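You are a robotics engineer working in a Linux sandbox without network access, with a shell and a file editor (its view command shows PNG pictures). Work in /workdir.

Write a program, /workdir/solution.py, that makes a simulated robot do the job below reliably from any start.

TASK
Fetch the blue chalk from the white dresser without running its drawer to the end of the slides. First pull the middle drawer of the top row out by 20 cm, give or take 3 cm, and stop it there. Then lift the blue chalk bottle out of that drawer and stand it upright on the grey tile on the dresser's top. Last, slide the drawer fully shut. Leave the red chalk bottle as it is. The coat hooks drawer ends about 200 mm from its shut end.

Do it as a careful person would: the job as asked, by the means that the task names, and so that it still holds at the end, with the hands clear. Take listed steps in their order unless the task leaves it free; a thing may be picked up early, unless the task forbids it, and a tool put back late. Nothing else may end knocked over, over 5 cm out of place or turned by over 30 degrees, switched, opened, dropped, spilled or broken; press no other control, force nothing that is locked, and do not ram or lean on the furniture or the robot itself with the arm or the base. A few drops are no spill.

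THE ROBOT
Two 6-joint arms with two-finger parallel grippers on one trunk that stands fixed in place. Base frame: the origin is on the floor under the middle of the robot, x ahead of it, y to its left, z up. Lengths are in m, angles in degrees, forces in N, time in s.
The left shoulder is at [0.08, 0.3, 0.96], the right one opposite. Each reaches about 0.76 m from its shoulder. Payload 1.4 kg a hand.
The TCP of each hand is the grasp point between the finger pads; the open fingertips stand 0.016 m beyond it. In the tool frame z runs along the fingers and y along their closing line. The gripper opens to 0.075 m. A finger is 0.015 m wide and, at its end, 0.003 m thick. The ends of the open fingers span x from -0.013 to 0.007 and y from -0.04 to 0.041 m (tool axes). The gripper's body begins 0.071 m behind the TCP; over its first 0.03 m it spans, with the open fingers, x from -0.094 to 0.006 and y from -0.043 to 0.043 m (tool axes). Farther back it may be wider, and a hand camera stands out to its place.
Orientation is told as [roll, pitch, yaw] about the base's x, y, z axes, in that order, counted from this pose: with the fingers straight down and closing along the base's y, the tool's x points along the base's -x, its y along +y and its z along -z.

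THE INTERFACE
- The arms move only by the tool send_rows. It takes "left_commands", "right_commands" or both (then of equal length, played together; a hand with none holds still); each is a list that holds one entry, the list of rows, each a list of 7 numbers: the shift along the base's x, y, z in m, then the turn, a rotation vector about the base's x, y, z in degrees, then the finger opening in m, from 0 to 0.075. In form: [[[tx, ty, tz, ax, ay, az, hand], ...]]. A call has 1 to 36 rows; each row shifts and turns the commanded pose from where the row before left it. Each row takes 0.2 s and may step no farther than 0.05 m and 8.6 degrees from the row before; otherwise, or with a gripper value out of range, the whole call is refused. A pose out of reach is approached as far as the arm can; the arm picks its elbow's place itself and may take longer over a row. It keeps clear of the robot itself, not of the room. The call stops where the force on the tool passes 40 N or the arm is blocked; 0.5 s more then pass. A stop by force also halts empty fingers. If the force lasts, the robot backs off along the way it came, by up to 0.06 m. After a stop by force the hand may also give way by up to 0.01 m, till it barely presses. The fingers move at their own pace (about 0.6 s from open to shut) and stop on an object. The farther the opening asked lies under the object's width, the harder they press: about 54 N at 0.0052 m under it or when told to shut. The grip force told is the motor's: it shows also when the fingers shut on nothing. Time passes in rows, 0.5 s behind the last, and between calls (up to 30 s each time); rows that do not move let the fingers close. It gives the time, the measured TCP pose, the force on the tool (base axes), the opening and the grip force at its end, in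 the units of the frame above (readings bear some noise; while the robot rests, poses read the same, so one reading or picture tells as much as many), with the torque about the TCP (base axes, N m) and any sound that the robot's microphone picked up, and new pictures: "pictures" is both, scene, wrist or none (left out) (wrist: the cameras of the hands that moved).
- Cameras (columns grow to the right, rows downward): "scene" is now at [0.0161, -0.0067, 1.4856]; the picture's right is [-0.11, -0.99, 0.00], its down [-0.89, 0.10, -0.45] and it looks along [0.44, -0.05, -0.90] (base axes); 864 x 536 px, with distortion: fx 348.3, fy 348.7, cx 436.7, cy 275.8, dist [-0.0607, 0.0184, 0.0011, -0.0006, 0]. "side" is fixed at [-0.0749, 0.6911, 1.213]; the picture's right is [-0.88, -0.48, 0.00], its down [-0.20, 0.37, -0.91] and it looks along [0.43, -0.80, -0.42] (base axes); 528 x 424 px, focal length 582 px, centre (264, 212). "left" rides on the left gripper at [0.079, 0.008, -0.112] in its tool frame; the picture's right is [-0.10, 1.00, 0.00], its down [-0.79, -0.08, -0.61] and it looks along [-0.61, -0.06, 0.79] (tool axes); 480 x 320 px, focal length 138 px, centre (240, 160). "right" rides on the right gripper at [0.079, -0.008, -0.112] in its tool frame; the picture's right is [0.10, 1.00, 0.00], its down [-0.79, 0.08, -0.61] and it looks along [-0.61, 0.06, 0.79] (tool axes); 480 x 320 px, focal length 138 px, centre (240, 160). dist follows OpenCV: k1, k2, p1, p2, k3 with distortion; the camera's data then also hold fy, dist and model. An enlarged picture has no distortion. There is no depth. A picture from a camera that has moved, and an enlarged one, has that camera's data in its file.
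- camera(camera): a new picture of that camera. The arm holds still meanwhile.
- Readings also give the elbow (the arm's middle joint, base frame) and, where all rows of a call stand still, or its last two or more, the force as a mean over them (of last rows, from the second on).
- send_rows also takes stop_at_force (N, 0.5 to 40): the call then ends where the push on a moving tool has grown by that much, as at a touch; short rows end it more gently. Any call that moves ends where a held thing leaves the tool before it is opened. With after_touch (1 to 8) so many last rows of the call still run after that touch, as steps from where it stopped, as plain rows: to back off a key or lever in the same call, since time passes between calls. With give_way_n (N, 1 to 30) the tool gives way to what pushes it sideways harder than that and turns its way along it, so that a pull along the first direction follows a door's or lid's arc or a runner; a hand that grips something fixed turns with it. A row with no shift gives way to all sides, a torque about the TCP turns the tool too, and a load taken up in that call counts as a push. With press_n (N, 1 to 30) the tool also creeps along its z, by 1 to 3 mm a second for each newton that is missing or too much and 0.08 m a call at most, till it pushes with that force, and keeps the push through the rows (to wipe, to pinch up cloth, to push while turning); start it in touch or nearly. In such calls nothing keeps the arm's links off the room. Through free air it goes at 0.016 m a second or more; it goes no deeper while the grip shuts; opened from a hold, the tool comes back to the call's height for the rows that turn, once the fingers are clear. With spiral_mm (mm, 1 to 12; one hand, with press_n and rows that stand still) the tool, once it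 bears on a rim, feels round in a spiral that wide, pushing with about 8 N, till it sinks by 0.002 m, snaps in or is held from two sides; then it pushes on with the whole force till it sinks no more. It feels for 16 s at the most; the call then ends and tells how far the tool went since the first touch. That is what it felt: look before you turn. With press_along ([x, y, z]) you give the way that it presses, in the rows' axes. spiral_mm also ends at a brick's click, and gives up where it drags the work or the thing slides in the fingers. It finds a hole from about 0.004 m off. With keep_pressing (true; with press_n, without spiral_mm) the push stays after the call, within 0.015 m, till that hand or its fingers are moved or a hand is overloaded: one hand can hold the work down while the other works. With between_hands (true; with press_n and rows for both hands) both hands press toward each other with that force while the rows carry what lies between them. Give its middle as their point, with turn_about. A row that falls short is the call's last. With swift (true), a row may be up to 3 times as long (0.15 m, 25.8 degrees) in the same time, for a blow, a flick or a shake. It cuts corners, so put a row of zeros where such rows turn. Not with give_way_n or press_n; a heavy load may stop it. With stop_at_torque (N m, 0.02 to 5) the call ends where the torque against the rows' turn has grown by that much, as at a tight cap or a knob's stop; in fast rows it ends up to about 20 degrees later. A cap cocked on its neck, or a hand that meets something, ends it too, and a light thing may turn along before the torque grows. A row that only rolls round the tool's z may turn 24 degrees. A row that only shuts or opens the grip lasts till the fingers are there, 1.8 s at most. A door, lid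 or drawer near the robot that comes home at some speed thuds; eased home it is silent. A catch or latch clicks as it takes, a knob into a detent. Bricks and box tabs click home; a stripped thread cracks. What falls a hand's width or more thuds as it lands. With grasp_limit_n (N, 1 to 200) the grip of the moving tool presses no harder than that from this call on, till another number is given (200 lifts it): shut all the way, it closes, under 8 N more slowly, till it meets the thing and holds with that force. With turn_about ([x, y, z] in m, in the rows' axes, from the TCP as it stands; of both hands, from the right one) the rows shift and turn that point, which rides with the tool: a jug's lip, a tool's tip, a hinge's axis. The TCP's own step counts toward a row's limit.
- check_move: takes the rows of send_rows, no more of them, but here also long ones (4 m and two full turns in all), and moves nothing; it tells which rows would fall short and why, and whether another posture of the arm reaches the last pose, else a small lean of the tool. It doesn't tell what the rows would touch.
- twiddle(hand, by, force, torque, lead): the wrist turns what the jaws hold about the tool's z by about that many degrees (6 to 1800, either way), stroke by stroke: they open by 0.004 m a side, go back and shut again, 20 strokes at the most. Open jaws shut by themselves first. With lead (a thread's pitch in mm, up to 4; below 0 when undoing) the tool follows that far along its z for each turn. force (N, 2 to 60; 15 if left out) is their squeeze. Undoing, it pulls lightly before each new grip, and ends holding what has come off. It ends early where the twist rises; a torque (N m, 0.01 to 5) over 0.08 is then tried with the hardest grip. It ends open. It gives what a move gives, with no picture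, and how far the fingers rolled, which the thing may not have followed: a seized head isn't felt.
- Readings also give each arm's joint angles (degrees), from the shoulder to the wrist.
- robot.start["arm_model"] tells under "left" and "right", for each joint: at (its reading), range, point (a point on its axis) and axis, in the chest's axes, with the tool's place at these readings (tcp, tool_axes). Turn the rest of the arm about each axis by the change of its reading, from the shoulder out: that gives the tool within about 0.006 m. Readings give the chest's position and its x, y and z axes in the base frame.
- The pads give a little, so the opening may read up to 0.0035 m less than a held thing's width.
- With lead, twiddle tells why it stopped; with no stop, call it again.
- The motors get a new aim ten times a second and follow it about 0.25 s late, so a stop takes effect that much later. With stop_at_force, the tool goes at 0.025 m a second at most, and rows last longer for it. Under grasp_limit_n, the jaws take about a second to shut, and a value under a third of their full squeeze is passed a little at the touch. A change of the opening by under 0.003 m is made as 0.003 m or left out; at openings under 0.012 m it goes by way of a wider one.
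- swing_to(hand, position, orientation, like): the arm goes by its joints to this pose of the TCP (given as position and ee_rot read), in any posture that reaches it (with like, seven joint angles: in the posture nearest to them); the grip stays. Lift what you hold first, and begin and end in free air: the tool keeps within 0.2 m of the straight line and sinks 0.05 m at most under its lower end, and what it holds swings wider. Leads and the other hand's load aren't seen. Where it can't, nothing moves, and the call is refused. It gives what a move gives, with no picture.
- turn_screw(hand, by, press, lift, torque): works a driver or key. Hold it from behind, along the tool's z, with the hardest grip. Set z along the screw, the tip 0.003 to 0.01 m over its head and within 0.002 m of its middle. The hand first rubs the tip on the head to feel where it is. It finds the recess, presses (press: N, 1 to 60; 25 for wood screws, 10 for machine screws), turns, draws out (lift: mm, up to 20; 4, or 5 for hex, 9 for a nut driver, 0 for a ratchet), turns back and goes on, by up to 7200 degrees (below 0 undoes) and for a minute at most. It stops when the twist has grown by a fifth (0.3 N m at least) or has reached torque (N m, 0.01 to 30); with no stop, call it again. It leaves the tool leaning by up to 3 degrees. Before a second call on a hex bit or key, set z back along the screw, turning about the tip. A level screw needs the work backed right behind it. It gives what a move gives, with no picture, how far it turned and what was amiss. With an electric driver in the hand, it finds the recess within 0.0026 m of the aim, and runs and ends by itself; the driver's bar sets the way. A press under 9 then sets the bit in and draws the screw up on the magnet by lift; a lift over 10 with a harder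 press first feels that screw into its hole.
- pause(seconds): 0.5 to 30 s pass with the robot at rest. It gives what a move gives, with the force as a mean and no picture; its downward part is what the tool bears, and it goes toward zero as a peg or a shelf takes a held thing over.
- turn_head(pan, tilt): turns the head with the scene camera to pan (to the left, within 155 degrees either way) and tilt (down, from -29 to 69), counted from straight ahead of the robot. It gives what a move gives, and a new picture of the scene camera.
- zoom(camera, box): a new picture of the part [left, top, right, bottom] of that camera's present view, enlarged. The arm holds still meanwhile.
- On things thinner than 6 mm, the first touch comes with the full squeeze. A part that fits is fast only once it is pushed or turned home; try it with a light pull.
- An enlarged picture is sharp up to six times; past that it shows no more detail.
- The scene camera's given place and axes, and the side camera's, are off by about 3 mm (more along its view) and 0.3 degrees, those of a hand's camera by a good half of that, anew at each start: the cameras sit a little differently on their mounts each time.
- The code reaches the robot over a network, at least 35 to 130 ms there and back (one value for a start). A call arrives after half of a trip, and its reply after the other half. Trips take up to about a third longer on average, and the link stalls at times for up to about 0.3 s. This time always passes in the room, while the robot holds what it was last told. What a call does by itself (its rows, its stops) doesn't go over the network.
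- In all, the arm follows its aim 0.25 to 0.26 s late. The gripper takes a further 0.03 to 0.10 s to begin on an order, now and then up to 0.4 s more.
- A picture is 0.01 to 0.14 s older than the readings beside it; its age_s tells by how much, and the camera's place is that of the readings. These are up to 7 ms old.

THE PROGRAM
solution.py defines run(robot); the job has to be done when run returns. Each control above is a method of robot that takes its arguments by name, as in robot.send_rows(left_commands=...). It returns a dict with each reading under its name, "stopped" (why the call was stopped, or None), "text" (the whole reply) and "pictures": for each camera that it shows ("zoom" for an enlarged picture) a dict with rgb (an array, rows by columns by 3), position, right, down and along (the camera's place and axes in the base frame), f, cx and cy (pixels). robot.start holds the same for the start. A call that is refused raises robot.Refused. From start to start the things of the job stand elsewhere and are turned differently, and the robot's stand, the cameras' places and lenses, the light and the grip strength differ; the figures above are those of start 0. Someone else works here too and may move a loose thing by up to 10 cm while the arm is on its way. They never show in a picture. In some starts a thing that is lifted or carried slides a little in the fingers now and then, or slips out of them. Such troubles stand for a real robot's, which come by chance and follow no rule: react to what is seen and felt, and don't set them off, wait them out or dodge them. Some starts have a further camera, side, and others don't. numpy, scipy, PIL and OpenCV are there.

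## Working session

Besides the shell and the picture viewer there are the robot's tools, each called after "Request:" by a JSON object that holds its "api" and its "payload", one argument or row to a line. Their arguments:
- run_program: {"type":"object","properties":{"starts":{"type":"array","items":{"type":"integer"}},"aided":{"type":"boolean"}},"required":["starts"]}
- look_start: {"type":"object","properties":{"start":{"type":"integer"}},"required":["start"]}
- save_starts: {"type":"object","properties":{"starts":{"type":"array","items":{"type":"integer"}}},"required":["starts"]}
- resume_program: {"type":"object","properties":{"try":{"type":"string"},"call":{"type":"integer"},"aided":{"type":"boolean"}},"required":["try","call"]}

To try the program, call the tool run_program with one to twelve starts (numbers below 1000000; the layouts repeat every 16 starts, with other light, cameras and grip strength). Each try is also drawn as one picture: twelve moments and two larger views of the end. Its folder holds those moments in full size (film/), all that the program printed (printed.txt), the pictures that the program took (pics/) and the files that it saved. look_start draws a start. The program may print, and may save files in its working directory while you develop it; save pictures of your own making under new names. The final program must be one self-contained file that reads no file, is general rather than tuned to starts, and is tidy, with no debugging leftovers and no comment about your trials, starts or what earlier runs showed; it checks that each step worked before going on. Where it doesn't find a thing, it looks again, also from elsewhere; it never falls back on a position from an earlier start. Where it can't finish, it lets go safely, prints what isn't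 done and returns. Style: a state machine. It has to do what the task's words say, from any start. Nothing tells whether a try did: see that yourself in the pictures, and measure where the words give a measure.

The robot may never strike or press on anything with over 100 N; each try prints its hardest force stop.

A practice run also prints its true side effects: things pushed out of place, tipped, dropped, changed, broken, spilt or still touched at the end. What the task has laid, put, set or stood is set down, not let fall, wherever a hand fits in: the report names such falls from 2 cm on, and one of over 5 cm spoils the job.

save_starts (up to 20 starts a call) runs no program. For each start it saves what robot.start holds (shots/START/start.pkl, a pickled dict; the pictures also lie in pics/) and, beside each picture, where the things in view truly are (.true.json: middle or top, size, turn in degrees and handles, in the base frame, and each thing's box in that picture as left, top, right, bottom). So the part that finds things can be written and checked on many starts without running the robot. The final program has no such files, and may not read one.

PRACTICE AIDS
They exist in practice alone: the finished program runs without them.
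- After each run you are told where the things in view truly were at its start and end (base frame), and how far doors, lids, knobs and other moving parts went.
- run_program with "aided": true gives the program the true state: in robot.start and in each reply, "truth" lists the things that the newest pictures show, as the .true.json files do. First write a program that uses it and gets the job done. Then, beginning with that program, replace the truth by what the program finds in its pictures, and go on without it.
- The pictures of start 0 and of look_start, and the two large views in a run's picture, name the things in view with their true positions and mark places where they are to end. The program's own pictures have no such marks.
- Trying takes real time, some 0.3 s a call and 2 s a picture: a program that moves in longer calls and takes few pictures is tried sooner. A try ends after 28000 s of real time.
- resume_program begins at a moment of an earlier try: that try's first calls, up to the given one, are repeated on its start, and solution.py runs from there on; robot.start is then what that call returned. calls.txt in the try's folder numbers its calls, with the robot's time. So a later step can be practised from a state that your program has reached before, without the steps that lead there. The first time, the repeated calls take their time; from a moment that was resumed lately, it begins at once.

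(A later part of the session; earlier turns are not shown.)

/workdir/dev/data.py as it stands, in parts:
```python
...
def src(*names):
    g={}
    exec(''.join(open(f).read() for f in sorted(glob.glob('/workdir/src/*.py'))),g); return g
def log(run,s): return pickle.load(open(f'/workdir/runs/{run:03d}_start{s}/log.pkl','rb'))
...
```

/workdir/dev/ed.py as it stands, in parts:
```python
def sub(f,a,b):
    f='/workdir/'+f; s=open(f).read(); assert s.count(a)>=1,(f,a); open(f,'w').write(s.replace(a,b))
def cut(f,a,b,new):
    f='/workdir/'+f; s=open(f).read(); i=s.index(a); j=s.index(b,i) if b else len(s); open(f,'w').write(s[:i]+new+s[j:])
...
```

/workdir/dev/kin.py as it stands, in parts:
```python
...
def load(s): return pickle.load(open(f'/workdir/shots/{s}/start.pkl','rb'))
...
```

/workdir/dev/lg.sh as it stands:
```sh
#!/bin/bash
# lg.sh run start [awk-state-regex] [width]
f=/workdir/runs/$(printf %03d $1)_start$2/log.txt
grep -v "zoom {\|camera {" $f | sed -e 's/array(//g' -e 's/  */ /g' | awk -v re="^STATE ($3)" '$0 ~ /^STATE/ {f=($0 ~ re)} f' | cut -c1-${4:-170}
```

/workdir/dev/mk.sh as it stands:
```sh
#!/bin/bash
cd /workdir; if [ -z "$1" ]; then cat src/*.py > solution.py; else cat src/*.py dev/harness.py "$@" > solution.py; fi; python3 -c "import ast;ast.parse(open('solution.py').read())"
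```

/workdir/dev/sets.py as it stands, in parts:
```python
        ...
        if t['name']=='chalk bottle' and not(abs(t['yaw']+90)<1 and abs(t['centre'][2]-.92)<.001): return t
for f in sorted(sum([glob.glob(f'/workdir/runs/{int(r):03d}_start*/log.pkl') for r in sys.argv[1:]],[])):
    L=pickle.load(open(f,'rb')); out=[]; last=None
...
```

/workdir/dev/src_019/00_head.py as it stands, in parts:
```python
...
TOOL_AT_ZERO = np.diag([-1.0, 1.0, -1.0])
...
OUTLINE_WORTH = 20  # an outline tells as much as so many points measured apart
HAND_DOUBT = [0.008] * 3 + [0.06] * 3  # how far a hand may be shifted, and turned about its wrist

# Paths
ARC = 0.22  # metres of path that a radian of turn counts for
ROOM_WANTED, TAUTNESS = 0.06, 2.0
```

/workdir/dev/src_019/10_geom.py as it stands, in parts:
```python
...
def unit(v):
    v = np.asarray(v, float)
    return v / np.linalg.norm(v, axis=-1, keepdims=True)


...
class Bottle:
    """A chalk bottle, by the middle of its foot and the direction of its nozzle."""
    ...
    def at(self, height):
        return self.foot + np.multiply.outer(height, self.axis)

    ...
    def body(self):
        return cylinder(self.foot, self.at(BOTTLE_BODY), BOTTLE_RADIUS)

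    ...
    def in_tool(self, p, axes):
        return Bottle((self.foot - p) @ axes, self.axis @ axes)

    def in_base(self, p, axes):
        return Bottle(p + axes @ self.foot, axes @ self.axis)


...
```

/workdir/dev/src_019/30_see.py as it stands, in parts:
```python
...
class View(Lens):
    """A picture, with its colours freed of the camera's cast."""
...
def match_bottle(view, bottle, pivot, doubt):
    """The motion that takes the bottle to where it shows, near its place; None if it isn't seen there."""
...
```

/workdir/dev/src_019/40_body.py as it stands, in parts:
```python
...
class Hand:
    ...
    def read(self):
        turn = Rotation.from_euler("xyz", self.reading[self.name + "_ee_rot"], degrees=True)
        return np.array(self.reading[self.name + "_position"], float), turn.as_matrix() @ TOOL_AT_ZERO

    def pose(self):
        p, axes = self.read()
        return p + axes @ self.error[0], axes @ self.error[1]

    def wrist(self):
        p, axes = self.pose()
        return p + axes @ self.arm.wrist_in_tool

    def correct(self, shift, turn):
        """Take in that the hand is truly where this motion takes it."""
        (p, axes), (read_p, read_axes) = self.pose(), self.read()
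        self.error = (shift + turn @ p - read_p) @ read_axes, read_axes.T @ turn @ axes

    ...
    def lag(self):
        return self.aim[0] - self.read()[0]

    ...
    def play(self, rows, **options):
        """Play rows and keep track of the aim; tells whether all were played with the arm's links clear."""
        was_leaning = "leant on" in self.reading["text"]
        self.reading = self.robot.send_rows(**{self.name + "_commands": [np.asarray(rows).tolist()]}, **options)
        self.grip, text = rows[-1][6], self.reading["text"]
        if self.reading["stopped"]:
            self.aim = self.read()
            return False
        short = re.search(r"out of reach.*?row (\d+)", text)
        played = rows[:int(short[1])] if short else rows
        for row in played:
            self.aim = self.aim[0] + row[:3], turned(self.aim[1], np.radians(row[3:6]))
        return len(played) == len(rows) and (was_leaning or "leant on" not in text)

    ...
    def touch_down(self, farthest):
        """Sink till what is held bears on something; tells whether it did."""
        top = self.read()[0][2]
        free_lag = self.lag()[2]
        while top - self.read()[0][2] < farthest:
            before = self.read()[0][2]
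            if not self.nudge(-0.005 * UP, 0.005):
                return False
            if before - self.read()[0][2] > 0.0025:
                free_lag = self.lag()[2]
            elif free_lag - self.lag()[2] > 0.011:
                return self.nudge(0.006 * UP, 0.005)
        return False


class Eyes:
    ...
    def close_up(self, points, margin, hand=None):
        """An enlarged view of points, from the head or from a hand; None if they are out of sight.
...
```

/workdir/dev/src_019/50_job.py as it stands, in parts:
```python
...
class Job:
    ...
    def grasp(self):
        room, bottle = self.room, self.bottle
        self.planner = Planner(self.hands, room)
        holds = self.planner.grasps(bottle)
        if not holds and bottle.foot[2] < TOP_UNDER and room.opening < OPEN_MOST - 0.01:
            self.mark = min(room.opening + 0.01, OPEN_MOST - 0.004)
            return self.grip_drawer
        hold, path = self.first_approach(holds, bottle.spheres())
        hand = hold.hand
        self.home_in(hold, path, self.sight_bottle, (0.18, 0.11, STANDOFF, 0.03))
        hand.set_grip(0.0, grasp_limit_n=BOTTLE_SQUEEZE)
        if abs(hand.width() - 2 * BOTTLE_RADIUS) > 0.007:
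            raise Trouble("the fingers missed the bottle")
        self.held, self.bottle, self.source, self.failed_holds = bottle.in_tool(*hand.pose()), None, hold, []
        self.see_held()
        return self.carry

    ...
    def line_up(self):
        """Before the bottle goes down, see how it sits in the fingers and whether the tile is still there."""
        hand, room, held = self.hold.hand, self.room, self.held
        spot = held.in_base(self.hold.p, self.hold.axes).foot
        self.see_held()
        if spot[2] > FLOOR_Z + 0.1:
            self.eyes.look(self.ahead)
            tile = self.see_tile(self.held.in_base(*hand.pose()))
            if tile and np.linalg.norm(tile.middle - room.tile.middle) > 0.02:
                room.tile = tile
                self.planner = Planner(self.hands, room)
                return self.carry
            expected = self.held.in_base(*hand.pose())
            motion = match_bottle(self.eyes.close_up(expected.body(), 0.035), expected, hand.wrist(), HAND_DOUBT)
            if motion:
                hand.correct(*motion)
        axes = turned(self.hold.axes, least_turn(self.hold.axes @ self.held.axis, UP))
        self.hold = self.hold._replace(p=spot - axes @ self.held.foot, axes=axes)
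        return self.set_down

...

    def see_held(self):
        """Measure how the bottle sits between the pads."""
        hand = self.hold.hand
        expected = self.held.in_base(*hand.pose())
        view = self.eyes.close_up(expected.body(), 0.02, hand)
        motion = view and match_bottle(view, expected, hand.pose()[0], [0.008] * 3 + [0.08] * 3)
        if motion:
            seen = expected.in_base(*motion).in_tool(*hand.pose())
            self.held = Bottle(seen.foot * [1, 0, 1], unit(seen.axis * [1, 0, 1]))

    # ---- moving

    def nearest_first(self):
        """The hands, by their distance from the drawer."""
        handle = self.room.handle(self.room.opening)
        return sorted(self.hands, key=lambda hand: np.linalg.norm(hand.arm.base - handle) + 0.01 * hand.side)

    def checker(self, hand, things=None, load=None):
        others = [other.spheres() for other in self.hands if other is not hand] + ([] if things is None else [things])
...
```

```bash
cd /workdir && dev/lg.sh 18 16 'line_up|set_down' | cut -c1-260; dev/lg.sh 19 38 'line_up|set_down' | cut -c1-260; cat dev/data.py | head -40
```

```text
STATE line_up cpu6
 SEE match_bottle (B[ 0.5973 -0.0522 0.8888][-0.001 -0.01 1. ], B[ 0.604 -0.0542 0.8869][-0.206 -0.024 0.978])
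 SEE survey_top T[ 0.5968 -0.0539 0.849 ]
 SEE match_bottle (B[ 0.602 -0.05 0.8869][-0.176 -0.091 0.98 ], B[ 0.601 -0.0427 0.8925][-0.171 -0.005 0.985])
 ERR [([ 3.2, 1.6, 12.6]), [ 5.2, 7. , -5.6]))]
 END line_up opening 0.2164 bottle None held B[ 0.0512 -0. 0.0487][-0.563 0. -0.826] hold H right [ 0.61 -0.048 0.918] az25 t34 way60 T[ 0.5968 -0.0539 0.849 ] err [([ 3.
STATE set_down cpu7
 [102] t137.8 r n7 d[-22. -26. -4.] a[ 0. 10. -3.] g0.000 -> [0.5765, -0.0684, 0.9695] [9.3, -40.6, 16.6] lag [ 7. 3. 15.] F [-10.9, -3.2, -6.9] w 0.0509 32.0 
 [103] t140.2 r n9 d[ 30. 16. -22.] a[ 0. -0. 1.] g0.000 -> [0.6062, -0.0534, 0.9509] [10.4, -41.2, 16.3] lag [ 7. 3. 12.] F [-11.2, -3.6, -5.6] w 0.0509 31.3 
 [104] t141.6 r n4 d[ -0. 1. -10.] a[-0. 0. 0.] g0.000 -> [0.6061, -0.0523, 0.9457] [10.2, -40.9, 16.5] lag [7. 3. 7.] F [7.2, 3.4, 1.0] w 0.0509 31.8 
 [105] t143.0 r n4 d[ 0. 0. -5.] a[0. 0. 0.] g0.000 -> [0.6078, -0.0526, 0.9415] [10.3, -41.1, 16.4] lag [5. 3. 7.] F [5.4, 2.4, 2.9] w 0.0509 31.7 
 [106] t144.4 r n4 d[ 0. 0. -5.] a[0. 0. 0.] g0.000 -> [0.6105, -0.0509, 0.9413] [10.4, -41.9, 16.3] lag [3. 1. 2.] F [3.5, 1.8, 2.2] w 0.0509 31.9 
 [107] t145.8 r n4 d[ 0. 0. -5.] a[0. 0. 0.] g0.000 -> [0.6119, -0.0504, 0.9413] [10.5, -42.8, 16.2] lag [ 1. 1. -3.] F [10.3, 3.4, 5.5] w 0.0509 31.9 
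 [108] t147.2 r n4 d[ 0. 0. -5.] a[0. 0. 0.] g0.000 -> [0.6129, -0.0497, 0.9409] [10.6, -43.3, 16.2] lag [ 0. -0. -8.] F [7.7, 3.2, 5.1] w 0.0509 32.1 
 [109] t148.6 r n4 d[0. 0. 6.] a[0. 0. 0.] g0.000 -> [0.6126, -0.05, 0.9406] [10.6, -43.2, 16.2] lag [ 0. 0. -2.] F [-11.6, -4.1, -3.5] w 0.0509 31.7 
 ERR [([10.7, 0.1, 20.5]), [ 5.2, 7. , -5.6]))]
 [110] t149.6 r n1 d[0. 0. 0.] a[0. 0. 0.] g0.069 -> [0.6141, -0.0486, 0.9438] [10.7, -43.9, 16.1] lag [-1. -1. -5.] F [-3.5, -1.8, -0.2] w 0.0689 0.0 
 [111] t151.0 r n4 d[-7. -3. 4.] a[ 0. 0. -0.] g0.069 -> [0.6081, -0.052, 0.9436] [10.7, -43.4, 16.1] lag [-2. -1. -0.] F [6.5, 2.3, 2.1] w 0.0689 0.1 
 [112] t152.4 r n4 d[-11. -4. 11.] a[ 0. -0. 0.] g0.069 -> [0.5959, -0.0578, 0.947] [10.6, -42.7, 16.1] lag [-0. 1. 7.] F [11.4, 5.4, 2.5] w 0.0689 0.2 
 [113] t154.0 r n5 d[-13. -5. 16.] a[ 0. -1. 0.] g0.069 -> [0.5827, -0.0625, 0.9627] [10.7, -43.6, 16.1] lag [0. 0. 8.] F [6.2, 2.5, 0.9] w 0.0689 0.1 
 [114] t155.6 r n5 d[-16. -8. 11.] a[ 0. -0. 0.] g0.069 -> [0.5668, -0.0699, 0.9752] [10.5, -44.2, 16.5] lag [0. 0. 6.] F [10.6, 3.6, 2.3] w 0.0689 0.0 
 [115] t157.3 r n5 d[-13. -9. 0.] a[ 0. 1. -1.] g0.069 -> [0.5538, -0.077, 0.9754] [10.8, -43.7, 15.7] lag [ 0. -2. 7.] F [5.5, 2.7, 1.3] w 0.0689 0.0 
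 [116] t159.3 r n7 d[-49. -55. -0.] a[ 1. 4. -9.] g0.069 -> [0.5063, -0.1308, 0.978] [12.6, -40.8, 6.0] lag [-1. -3. 4.] F [3.1, 2.5, 0.4] w 0.0689 0.0 
 [117] t162.1 r n11 d[-157. -196. 2.] a[ 2. 15. -33.] g0.069 -> [0.351, -0.3307, 0.9831] [11.8, -25.8, -27.3] lag [-3. 1. 0.] F [-0.8, 1.1, -1.9] w 0.0689 0.1 
 [118] t164.3 r n8 d[-107. -129. -1.] a[ 1. 10. -21.] g0.069 -> [0.2408, -0.4584, 0.9822] [6.3, -16.6, -46.5] lag [ 1. -1. 0.] F [-0.6, 2.6, -1.9] w 0.0689 0.0 
 END set_down opening 0.2164 bottle B[ 0.6064 -0.0493 0.849 ][0. 0. 1.] held None hold None T[ 0.5968 -0.0539 0.849 ] err []
STATE line_up cpu6
 SEE match_bottle (B[0.7341 0.0267 0.8822][0.011 0.001 1. ], B[0.7353 0.0265 0.8811][-0.004 0.035 0.999])
 SEE survey_top T[0.736 0.0325 0.849 ]
 SEE match_bottle (B[0.7353 0.0263 0.8811][-0.014 0.011 1. ], B[0.7374 0.0289 0.8804][-0.035 -0.056 0.998])
 ERR [([ 3.6, -8.6, -6.5]), [1.8, 0.6, 2.7]))]
 END line_up opening 0.2138 bottle None held B[0.0946 0. 0.0222][-0.975 0. -0.224] hold H left [0.732 0.029 0.946] az-22 t77 way60 T[0.732 0.0285 0.849 ] err [([ 3.6, -8.
STATE set_down cpu7
 [106] t145.4 l n5 d[-2. 6. 8.] a[-3. 2. 2.] g0.000 -> [0.7422, 0.0334, 0.9754] [-9.3, -76.5, -10.7] lag [ 4. 1. 40.] F [-1.3, 0.1, -4.3] w 0.0504 34.3 
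 [107] t146.8 l n4 d[-1. 1. 11.] a[-0. -1. 0.] g0.000 -> [0.7413, 0.0344, 0.978] [-9.5, -76.4, -10.5] lag [ 4. 1. 48.] F [14.2, -6.4, -1.9] w 0.0504 34.5 
 [108] t147.9 l n3 d[-1. -0. 0.] a[-0. -1. 0.] g0.000 -> [0.7406, 0.0347, 0.9794] [-10.1, -77.3, -9.9] lag [ 3. 1. 47.] F [9.3, -3.5, -2.4] w 0.0504 33.5 
 [109] t149.1 l n3 d[-0. -0. 0.] a[-0. -0. 0.] g0.000 -> [0.7408, 0.035, 0.9795] [-9.9, -77.5, -9.6] lag [ 3. 0. 47.] F [9.6, -3.8, -1.7] w 0.0504 34.2 
 [110] t150.9 l n6 d[ -0. -1. -22.] a[-0. 0. -0.] g0.000 -> [0.7401, 0.0361, 0.9623] [-10.5, -77.8, -9.2] lag [ 4. -2. 42.] F [7.0, -3.7, -1.5] w 0.0504 33.8 
 [111] t152.3 l n4 d[ 1. -2. -6.] a[ 0. 0. -0.] g0.000 -> [0.7396, 0.0355, 0.9599] [-10.8, -77.9, -8.9] lag [ 5. -3. 38.] F [0.3, -1.4, -3.3] w 0.0504 33.9 
 [112] t153.7 l n4 d[ 0. 0. -5.] a[0. 0. 0.] g0.000 -> [0.7398, 0.0354, 0.9608] [-11.1, -78.2, -8.6] lag [ 5. -2. 33.] F [2.7, -1.1, -1.9] w 0.0504 34.1 
 [113] t155.1 l n4 d[ 0. 0. -5.] a[0. 0. 0.] g0.000 -> [0.7405, 0.0352, 0.9613] [-11.7, -78.7, -8.0] lag [ 4. -2. 27.] F [8.8, -3.6, -0.3] w 0.0504 34.3 
 [114] t156.5 l n4 d[0. 0. 6.] a[0. 0. 0.] g0.000 -> [0.7404, 0.035, 0.9611] [-11.7, -78.6, -8.0] lag [ 4. -2. 33.] F [-5.8, 2.0, -2.7] w 0.0504 33.8 
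 ERR [([16.4, -8.1, -4. ]), [1.8, 0.6, 2.7]))]
 [115] t157.5 l n1 d[0. 0. 0.] a[0. 0. 0.] g0.069 -> [0.7438, 0.0333, 0.975] [-14.6, -80.6, -5.2] lag [ 1. -0. 19.] F [-0.8, 0.7, -1.7] w 0.0694 0.0 
 [116] t158.9 l n4 d[-7. 3. 2.] a[-0. -0. -0.] g0.069 -> [0.7406, 0.0345, 0.9853] [-17.6, -82.0, -2.3] lag [-3. 1. 11.] F [14.0, -6.0, 0.1] w 0.0694 0.1 
 [117] t160.3 l n4 d[-14. 6. 0.] a[1. 1. 0.] g0.069 -> [0.7258, 0.0414, 0.9872] [-16.2, -81.1, -3.6] lag [-2. 0. 9.] F [9.0, -3.6, -0.4] w 0.0694 0.0 
 [118] t161.6 l n4 d[-13. 5. 7.] a[ 0. 0. -0.] g0.069 -> [0.7128, 0.0453, 0.995] [-14.6, -80.5, -5.3] lag [-3. 1. 9.] F [7.8, -3.1, -0.8] w 0.0694 0.1 
 [119] t163.2 l n5 d[-17. 7. 10.] a[-0. -0. 0.] g0.069 -> [0.6956, 0.0538, 1.0042] [-14.0, -80.2, -5.8] lag [-3. -0. 10.] F [6.7, -3.0, 0.0] w 0.0694 0.0 
 [120] t165.3 l n7 d[-107. 104. -11.] a[-3. 18. 13.] g0.069 -> [0.5918, 0.1535, 1.0016] [-20.7, -63.6, 13.4] lag [-6. 4. 1.] F [5.8, -2.2, 0.1] w 0.0694 0.1 
 [121] t168.5 l n13 d[-224. 212. -31.] a[-6. 37. 27.] g0.069 -> [0.3655, 0.3704, 0.9713] [-7.8, -26.8, 32.6] lag [-4. -1. 0.] F [-2.0, -0.9, -2.4] w 0.0694 0.0 
 [122] t170.7 l n8 d[-115. 101. -12.] a[-3. 18. 13.] g0.069 -> [0.2483, 0.4699, 0.9603] [0.7, -10.9, 42.5] lag [-2. 1. -0.] F [-0.2, -1.2, -2.3] w 0.0694 0.0 
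 END set_down opening 0.2138 bottle B[0.7332 0.0282 0.849 ][0. 0. 1.] held None hold None T[0.732 0.0285 0.849 ] err []
import pickle,glob,numpy as np,sys,cv2
sys.path.insert(0,'/workdir/dev')
def src(*names):
    g={}
    exec(''.join(open(f).read() for f in sorted(glob.glob('/workdir/src/*.py'))),g); return g
def log(run,s): return pickle.load(open(f'/workdir/runs/{run:03d}_start{s}/log.pkl','rb'))
def pics(L): return [(i,n,k,c,p,r.get('truth')) for i,(n,k,r) in enumerate(L) for c,p in (r.get('pictures') or {}).items()]
S8=[0,1,3,4,5,6,7,8,9,10,11,12]
np.set_printoptions(precision=3,suppress=True,linewidth=200)
```

```bash
cd /workdir/dev && cat > q5.py <<'E'
from data import *
def blue(r):
    for t in r.get('truth') or []:
        if t['name']=='chalk bottle' and not(abs(t['yaw']+90)<1 and abs(t['centre'][2]-.92)<.001): return t
for run,s,a,b in [(18,16,88,112),(19,38,100,117),(18,17,72,89),(16,11,66,83),(16,7,78,94),(18,23,78,93)]:
    L=log(run,s); print(run,s)
    for i in range(a,b):
        t=blue(L[i][2])
        if t: print(f"{i}{L[i][0][0]}:{t['tilt']}/{t['foot_top_z'][0]*1000:.0f}",end=' ')
    print()
print(t)
E
python3 q5.py
```

```text
18 16
88s:0/593 89s:0/593 90z:0/593 91s:0/593 92s:3/593 93s:2/595 94s:1/600 95s:1/654 96s:1/814 97s:4/892 98s:6/881 99z:6/881 100c:6/881 101z:6/881 102s:15/877 103s:14/858 104s:14/853 105s:14/849 106s:13/849 107s:13/849 108s:12/849 109s:12/849 110s:5/849 111s:2/849 
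19 38
100s:1/789 101s:0/889 102s:1/878 103z:1/878 104c:1/878 105z:1/878 106s:5/870 107s:5/872 108s:5/874 109s:5/874 110s:5/858 111s:5/856 112s:5/857 113s:4/857 114s:4/857 115s:0/849 116s:0/849 
18 17
72s:2/877 73s:3/888 74z:3/888 75c:3/888 76z:3/888 77s:6/887 78s:6/863 79s:6/854 80s:6/850 81s:6/844 82s:6/840 83s:7/840 84s:7/840 85s:8/839 86s:8/839 87s:0/840 88s:0/840 
16 11
66s:0/628 67s:1/712 68s:2/844 69s:3/905 70z:3/905 71c:3/905 72z:3/905 73s:7/887 74s:9/854 75s:9/848 76s:8/848 77s:8/848 78s:7/848 79s:7/848 80s:7/848 81s:0/849 82s:0/849 
16 7
78s:3/876 79s:4/881 80s:4/881 81s:4/868 82s:5/866 83s:5/864 84s:5/862 85s:5/857 86s:5/852 87s:5/848 88s:6/848 89s:6/848 90s:7/848 91s:7/848 92s:0/849 93s:0/849 
18 23
78s:3/880 79s:3/881 80s:4/866 81s:4/867 82s:5/866 83s:5/864 84s:5/860 85s:5/854 86s:5/849 87s:5/848 88s:6/848 89s:7/848 90s:7/848 91s:0/849 92s:0/849 
{'name': 'chalk bottle', 'centre': [0.688, 0.031, 0.929], 'size': [0.051, 0.051, 0.16], 'yaw': 8.0, 'tilt': 0, 'foot_top_z': [0.849, 1.009]}
```

```bash
cd /workdir/dev && cat ov.py; python3 ov.py 18 16 89 90 91 92 99 101; grep -n "SEE match_bottle\|END grasp\|END carry" ../runs/018_start16/log.txt | cut -c1-260
```

```text
# overlay of bottle fits: ov.py run start [cols]
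from data import *
g=src(); globals().update(g)
def tiles(run,s,only=None):
    L=log(run,s); F=pickle.load(open(f'/workdir/runs/{run:03d}_start{s}/fits.pkl','rb')); out=[]
    for i,name,pos,axes,bs in F:
        if name not in('bottle_near','match_bottle','find_bottle') or (only and i not in only): continue
        pic=list(L[i][2]['pictures'].values())[0]; v=View(pic); v.position,v.axes=pos,axes
        im=np.ascontiguousarray(pic['rgb'][:,:,::-1]); im=np.clip(255*(im/255.)**.7,0,255).astype(np.uint8)
        for p in v.chalk_blue(): cv2.polylines(im,[p],True,(0,255,255),1)
        for b,c in zip(bs,((0,0,255),(0,255,0))):
            if b is not None:
                cv2.polylines(im,[cv2.convexHull(v.pixels(Bottle(*b).body()).round().astype(np.int32))],True,c,1)
        im=cv2.resize(im,(480,320),interpolation=cv2.INTER_AREA); cv2.putText(im,f'{s}:{i}',(3,14),0,.5,(255,255,255),1); out.append(im)
    return out
def sheet(out,cols=4,name='dev/a.png'):
    while len(out)%cols: out.append(0*out[0])
    cv2.imwrite('/workdir/'+name,np.vstack([np.hstack(out[i:i+cols]) for i in range(0,len(out),cols)]))
if __name__=='__main__':
    sheet(tiles(int(sys.argv[1]),int(sys.argv[2]),[int(x) for x in sys.argv[3:]]))
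108:  SEE match_bottle (B[0.4083 0.1025 0.593 ][ 0. -0.  1.], B[0.4003 0.1097 0.6133][ 0.016 -0.05   0.999])
113:  SEE match_bottle (B[0.4083 0.1025 0.593 ][ 0. -0.  1.], B[0.4022 0.104  0.5936][ 0.004 -0.014  1.   ])
119:  SEE match_bottle (B[0.4083 0.1025 0.593 ][ 0. -0.  1.], B[0.4047 0.1062 0.5931][ 0.001 -0.017  1.   ])
124:  SEE match_bottle (B[0.4083 0.1025 0.593 ][ 0. -0.  1.], B[0.4063 0.1044 0.5946][ 0.009 -0.004  1.   ])
129:  SEE match_bottle (B[0.4083 0.1025 0.593 ][ 0. -0.  1.], B[0.4135 0.1032 0.5959][-0.059 -0.079  0.995])
130:  END grasp opening 0.2164 bottle None held B[ 0.0535 -0.      0.0436][-0.712  0.    -0.702] hold H right [0.408 0.103 0.665] az83 t50 way30 T[ 0.5968 -0.0539  0.849 ] err [(array([ 10.2, -11.6,  11.3]), array([ 3.7,  4.4, -0.5]))]
140:  END carry opening 0.2164 bottle None held B[ 0.0535 -0.      0.0436][-0.712  0.    -0.702] hold H right [ 0.603 -0.051  0.918] az25 t45 way60 T[ 0.5968 -0.0539  0.849 ] err [(array([ 10.2, -11.6,  11.3]), array([ 3.7,  4.4, -0.5]))]
143:  SEE match_bottle (B[ 0.5973 -0.0522  0.8888][-0.001 -0.01   1.   ], B[ 0.604  -0.0542  0.8869][-0.206 -0.024  0.978])
147:  SEE match_bottle (B[ 0.602  -0.05    0.8869][-0.176 -0.091  0.98 ], B[ 0.601  -0.0427  0.8925][-0.171 -0.005  0.985])
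```

View /workdir/dev/a.png

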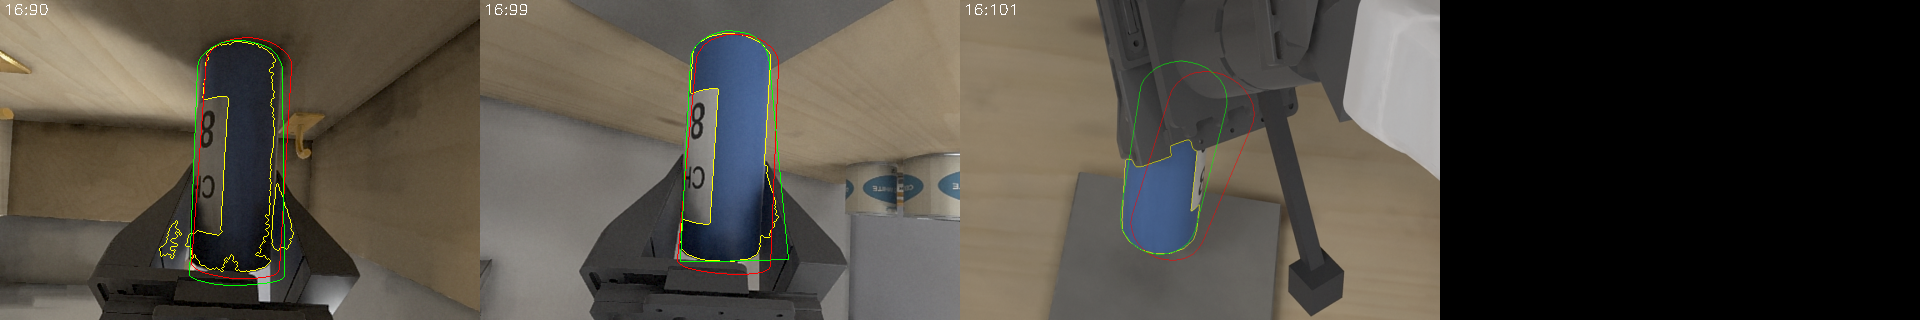

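```bash
cd /workdir/dev && cat > q6.py <<'E'
from data import *
from multiprocessing import Pool
g=src(); globals().update(g)
def blue(r):
    for t in r.get('truth') or []:
        if t['name']=='chalk bottle' and not(abs(t['yaw']+90)<1 and abs(t['centre'][2]-.92)<.001): return t
def ang(b): return np.degrees(np.arctan2(-b.axis[0],-b.axis[2]))
def one(f):
    L=pickle.load(open(f,'rb')); F=pickle.load(open(f.replace('log.pkl','fits.pkl'),'rb')); out=[]; w=None; held=None
    for i,name,pos,axes,bs in F:
        if name!='match_bottle': continue
        h=L[i][1].get('camera')
        if h=='scene': continue
        r=[x for n,_,x in L[:i] if n=='send_rows'][-1]
        if not .04<r[h+'_width']<.056: held=None; continue
        pic=list(L[i][2]['pictures'].values())[0]; v=View(pic)
        rp=np.array(r[h+'_position']); ra=Rotation.from_euler('xyz',r[h+'_ee_rot'],degrees=True).as_matrix()@TOOL_AT_ZERO
        # tool pose the program believed
        turn=axes.T@v.axes; ta=turn@ra; tp=pos-turn@(v.position-rp)
        exp=Bottle(*bs[0]).in_tool(tp,ta); old=bs[1] and Bottle(*bs[1]).in_tool(tp,ta)
        v.position,v.axes=(v.position-rp)@ra,v.axes@ra
        first=held is None
        if first: held=exp; out.append(f'\n{f.split("/")[-2][1:].replace("_start",":")} exp{ang(exp):.0f}')
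        m=match_bottle(v,held,np.zeros(3),[.008,.0015,.008,.005,.08,.005])
        if m:
            s=held.in_base(*m); sl=(s.foot-held.foot)@held.axis; held=Bottle(s.foot*[1,0,1],unit(s.axis*[1,0,1]))
        t=[blue(x) for _,_,x in L[:i+1] if blue(x)][-1]
        out.append(f"| old{ang(old) if old else np.nan:.0f} new{ang(held) if m else np.nan:.1f} s{sl*1000:.0f} y{s.foot[1]*1000:.1f} T{t['tilt']}")
    return ' '.join(out)
fs=sorted(sum([glob.glob(f'/workdir/runs/{int(r):03d}_start*/log.pkl') for r in sys.argv[1:]],[]))
print(''.join(Pool(4).map(one,fs)))
E
OMP_NUM_THREADS=1 python3 q6.py 16 18 19
```

```text
16:10 exp55 | oldnan new47.7 s1 y-0.3 T0 | old51 new46.0 s-1 y0.1 T1
16:11 exp40 | old34 new37.2 s1 y0.6 T0 | old33 new37.1 s0 y-0.8 T3
16:12 exp60 | old62 new63.4 s0 y0.2 T0 | old62 new63.0 s-0 y-0.4 T2
16:14 exp65 | old63 new61.9 s1 y1.2 T0 | old64 new63.9 s-2 y0.3 T3
16:2 exp65 | old63 new63.3 s1 y0.4 T0 | old65 new65.6 s0 y0.1 T3
16:4 exp50 | old46 new45.9 s-1 y1.0 T0 
16:4 exp60 | old60 new58.0 s1 y-0.1 T1 | old60 new59.3 s-3 y-0.5 T2
16:5 exp60 | old58 new58.0 s1 y-1.4 T0 | old61 new60.9 s-1 y-0.9 T3 
16:5 exp65 | old62 new62.8 s1 y-0.4 T0 | old62 new62.2 s-0 y-0.1 T3
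16:7 exp70 | old68 new69.5 s0 y-0.6 T0 | old70 new69.9 s1 y-0.1 T2
16:8 exp40 | old34 new36.5 s0 y2.2 T0 | old32 new35.3 s0 y1.0 T5 
16:8 exp55 | old54 new50.5 s-0 y0.7 T0 | old53 new49.1 s-0 y1.1 T1
16:9 exp55 | old49 new48.5 s1 y0.5 T0 | old48 new46.9 s1 y0.5 T6 
16:9 exp75 | old74 newnan s1 y0.5 T1 | old74 new76.3 s-5 y1.6 T1
18:16 exp50 | old45 new41.2 s-5 y-0.4 T0 | old34 new40.5 s-1 y0.7 T6
18:17 exp55 | oldnan new46.8 s-0 y2.0 T0 | old54 new43.8 s-10 y2.3 T3 
18:17 exp70 | old67 new67.7 s-0 y-1.2 T0 | old70 new70.9 s-21 y-0.7 T3
18:19 exp40 | old35 new37.6 s4 y-0.0 T0 | old32 new35.4 s-2 y-0.0 T6 
18:19 exp85 | old84 new83.9 s1 y0.6 T0 | old83 new84.0 s-0 y1.0 T3
18:22 exp80 | old77 new76.4 s2 y0.7 T0 | old77 new76.2 s-2 y1.8 T3
18:23 exp70 | old69 new68.5 s0 y0.1 T0 | old70 new69.7 s1 y1.1 T1
18:24 exp40 | old35 new35.2 s1 y-1.0 T0 | old34 new36.0 s-0 y-0.4 T4 
18:24 exp55 | old54 new52.0 s-0 y-1.6 T0 | old54 new51.0 s-0 y-1.7 T2
18:25 exp55 | old50 new49.0 s1 y-1.0 T0 | old49 new48.4 s1 y-0.3 T4 
18:25 exp75 | old74 new74.8 s1 y0.3 T0 | old75 new75.0 s-5 y1.1 T2
18:26 exp55 | old52 new53.0 s-0 y2.4 T0 | old52 new54.0 s-0 y1.8 T3
18:29 exp-10 | old-11 new-11.1 s1 y-1.1 T0 | old-11 new-10.9 s-1 y-1.0 T2 
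18:29 exp45 | old40 new40.4 s-0 y-1.4 T0 | old42 new41.8 s-4 y-1.4 T8
18:31 exp45 | old42 new42.3 s3 y0.2 T0 | old43 new43.5 s0 y0.6 T1 
18:31 exp75 | old72 new71.9 s0 y2.1 T0 | old70 new70.7 s-0 y2.7 T3
18:36 exp50 | old49 new48.5 s2 y2.6 T0 | old51 new50.6 s-1 y0.1 T2
18:46 exp65 | old66 new63.4 s-0 y0.7 T1 | old66 new63.6 s0 y0.8 T1
19:25 exp54 | old48 new48.8 s0 y-1.0 T0 | old48 new46.9 s2 y-0.4 T5 
19:25 exp75 | old74 new74.5 s0 y0.3 T0 | old74 new74.9 s0 y0.2 T1
19:35 exp40 | old35 new37.5 s3 y-0.8 T0 | old33 new36.1 s-0 y-1.7 T6 
19:35 exp85 | old83 new83.5 s0 y2.5 T0 | old83 new83.2 s-0 y2.5 T3
19:38 exp80 | old79 new75.3 s4 y-0.4 T1 | old77 new76.6 s-3 y0.6 T1
19:39 exp60 | old60 new59.5 s-0 y-0.5 T0 
19:39 exp60 | old57 new57.5 s-1 y-2.0 T0 | old59 new61.7 s1 y-0.4 T2
19:45 exp-5 | old-4 new-4.5 s-3 y3.3 T0 | old-5 new-4.5 s0 y2.8 T3 
19:45 exp45 | old39 new40.2 s-1 y0.9 T0 | old38 new38.1 s-1 y0.6 T8
19:55 exp60 | old60 new59.8 s1 y-2.2 T0 | old60 new60.2 s0 y-0.3 T2
```

```bash
cd /workdir/dev && sed -e 's/m=match_bottle(v,held,np.zeros(3),\[.008,.0015,.008,.005,.08,.005\])/m=match_bottle(v,held,np.zeros(3),[.008,.0015,.008,.005,.005,.005])/' -e 's/s{sl\*1000:.0f}/s{sl*1000:.0f} d{(s.foot@np.cross(s.axis,[0,1,0]))*1000:.0f}/' -e 's/old{ang(old) if old else np.nan:.0f} //' q6.py > q7.py && OMP_NUM_THREADS=1 python3 q7.py 16 18 19 | paste - - | cut -c1-200
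```

```text
multiprocessing.pool.RemoteTraceback: 
"""
Traceback (most recent call last):
  File "/workdir/dev/q7.py", line 28, in one
    out.append(f"| new{ang(held) if m else np.nan:.1f} s{sl*1000:.0f} d{(s.foot@np.cross(s.axis,[0,1,0]))*1000:.0f} y{s.foot[1]*1000:.1f} T{t['tilt']}")
                                                         ^^
UnboundLocalError: cannot access local variable 'sl' where it is not associated with a value
"""

The above exception was the direct cause of the following exception:

Traceback (most recent call last):
  File "/workdir/dev/q7.py", line 31, in <module>
    print(''.join(Pool(4).map(one,fs)))
                  ~~~~~~~~~~~^^^^^^^^
UnboundLocalError: cannot access local variable 'sl' where it is not associated with a value
```

```bash
cd /workdir/dev && python3 - <<'E'
s=open('q7.py').read()
s=s.replace("        m=match_bottle(v,held","        sl=np.nan; s=held\n        m=match_bottle(v,held").replace("new{ang(held) if m else np.nan:.1f} ","{'' if m else 'NONE '}").replace(" y{s.foot[1]*1000:.1f} T{t['tilt']}","")
open('q7.py','w').write(s)
E
OMP_NUM_THREADS=1 python3 q7.py 16 18 19 | paste - - - | cut -c1-200
```

```text
	16:10 exp55 | NONE snan d0 | s0 d0	16:11 exp40 | s2 d-0 | s-0 d-1
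16:12 exp60 | s0 d-2 | s-0 d-2	16:14 exp65 | s0 d-4 | s-2 d-4	16:2 exp65 | s1 d-1 | s-0 d-3
16:4 exp50 | s-1 d-3 	16:4 exp60 | s1 d-3 | s-3 d-7	16:5 exp60 | s1 d-3 | s-0 d-2 
16:5 exp65 | s1 d-1 | s-0 d-0	16:7 exp70 | s0 d-2 | s1 d-6	16:8 exp40 | s2 d0 | s-0 d-1 
16:8 exp55 | s0 d-1 | s-0 d-1	16:9 exp55 | s0 d0 | s1 d0 	16:9 exp75 | s0 d-1 | s-6 d-2
18:16 exp50 | NONE snan d2 | s-6 d14	18:17 exp55 | NONE snan d0 | s-1 d-4 	18:17 exp70 | s-0 d-1 | s-22 d-0
18:19 exp40 | s5 d1 | s-1 d-0 	18:19 exp85 | s2 d-1 | s-0 d-1	18:22 exp80 | s1 d-3 | s-0 d-3
18:23 exp70 | s0 d-4 | s1 d-6	18:24 exp40 | s3 d0 | s-1 d1 	18:24 exp55 | s-0 d1 | s-0 d1
18:25 exp55 | s1 d-0 | s1 d0 	18:25 exp75 | s1 d-0 | s-5 d1	18:26 exp55 | s-0 d-1 | s-0 d-0
18:29 exp-10 | s-0 d1 | s-0 d0 	18:29 exp45 | NONE snan d2 | s-4 d-2	18:31 exp45 | s2 d2 | s1 d2 
18:31 exp75 | s1 d0 | s0 d-1	18:36 exp50 | s1 d-1 | s-1 d-2	18:46 exp65 | s-0 d-3 | s0 d-4
19:25 exp54 | s-0 d-3 | s1 d-2 	19:25 exp75 | s1 d-0 | s0 d0	19:35 exp40 | s4 d1 | s0 d0 
19:35 exp85 | s1 d-1 | s0 d-2	19:38 exp80 | s2 d-2 | s-1 d-2	19:39 exp60 | s-1 d-1 
19:39 exp60 | s-1 d-1 | s1 d-1	19:45 exp-5 | s-3 d-0 | s-0 d1 	19:45 exp45 | NONE snan d1 | s1 d-3
19:55 exp60 | s1 d-2 | s0 d-3		
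```

```bash
cd /workdir && cat dev/ed.py && python3 - <<'E'
import sys; sys.path.insert(0,'dev')
from ed import *
sub(J,'''        self.held, self.bottle, self.source, self.failed_holds = bottle.in_tool(*hand.pose()), None, hold, []
        self.see_held()
''','''        self.held, self.bottle, self.source, self.failed_holds = bottle.in_tool(*hand.pose()), None, hold, []
''')
cut(J,'    def see_held(self):','    # ---- moving','''    def see_held(self):
        """Measure how far the bottle has slid between the pads, and whether it has clearly turned there."""
        hand, held = self.hold.hand, self.held
        p, axes = hand.pose()
        view = self.eyes.close_up(held.in_base(p, axes).body(), 0.02, hand)
        if view:
            view.position, view.axes = (view.position - p) @ axes, view.axes @ axes
        motion = view and match_bottle(view, held, np.zeros(3), SEAT_DOUBT)
        if motion:
            seen = held.in_base(*motion)
            slid = Bottle(held.at((seen.foot - held.foot) @ held.axis), held.axis)
            self.held = slid if seen.axis @ held.axis > np.cos(CLEAR_TURN) else seen

''')
sub(J,"expected, hand.wrist(), HAND_DOUBT)\n            if motion:\n                hand.correct(*motion)","expected, expected.foot, PLACE_DOUBT)\n            if motion:\n                hand.correct(*motion)")
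sub(H,'''HAND_DOUBT = [0.008] * 3 + [0.06] * 3  # how far a hand may be shifted, and turned about its wrist
''','''HAND_DOUBT = [0.008] * 3 + [0.06] * 3  # how far a hand may be shifted, and turned about its wrist
PLACE_DOUBT = [0.012, 0.012, 0.008] + [0.005] * 3  # the same for a carried bottle, about its foot
SEAT_DOUBT = [0.008, 0.0015, 0.008, 0.005, 0.08, 0.005]  # and for a bottle between the pads, in the tool's axes
CLEAR_TURN = np.radians(12)  # a smaller turn of the bottle can't be told from reflections on the fingers
''')
sub(B,"elif free_lag - self.lag()[2] > 0.011:","elif free_lag - self.lag()[2] > 0.011 + 0.15 * abs(free_lag):  # an arm that sags more also sticks more")
E
sed -n '/def see_held/,/# ---- moving/p' src/50_job.py; dev/mk.sh dev/none.py
```

```text
def sub(f,a,b):
    f='/workdir/'+f; s=open(f).read(); assert s.count(a)>=1,(f,a); open(f,'w').write(s.replace(a,b))
def cut(f,a,b,new):
    f='/workdir/'+f; s=open(f).read(); i=s.index(a); j=s.index(b,i) if b else len(s); open(f,'w').write(s[:i]+new+s[j:])
H,G,P,S,B,J=['src/'+x+'.py' for x in '00_head 10_geom 20_plan 30_see 40_body 50_job'.split()]
    def see_held(self):
        """Measure how far the bottle has slid between the pads, and whether it has clearly turned there."""
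        hand, held = self.hold.hand, self.held
        p, axes = hand.pose()
        view = self.eyes.close_up(held.in_base(p, axes).body(), 0.02, hand)
        if view:
            view.position, view.axes = (view.position - p) @ axes, view.axes @ axes
        motion = view and match_bottle(view, held, np.zeros(3), SEAT_DOUBT)
        if motion:
            seen = held.in_base(*motion)
            slid = Bottle(held.at((seen.foot - held.foot) @ held.axis), held.axis)
            self.held = slid if seen.axis @ held.axis > np.cos(CLEAR_TURN) else seen

    # ---- moving
```

```bash
cd /workdir && dev/mk.sh dev/none.py && grep -c CLEAR_TURN solution.py
```

```text
2
```

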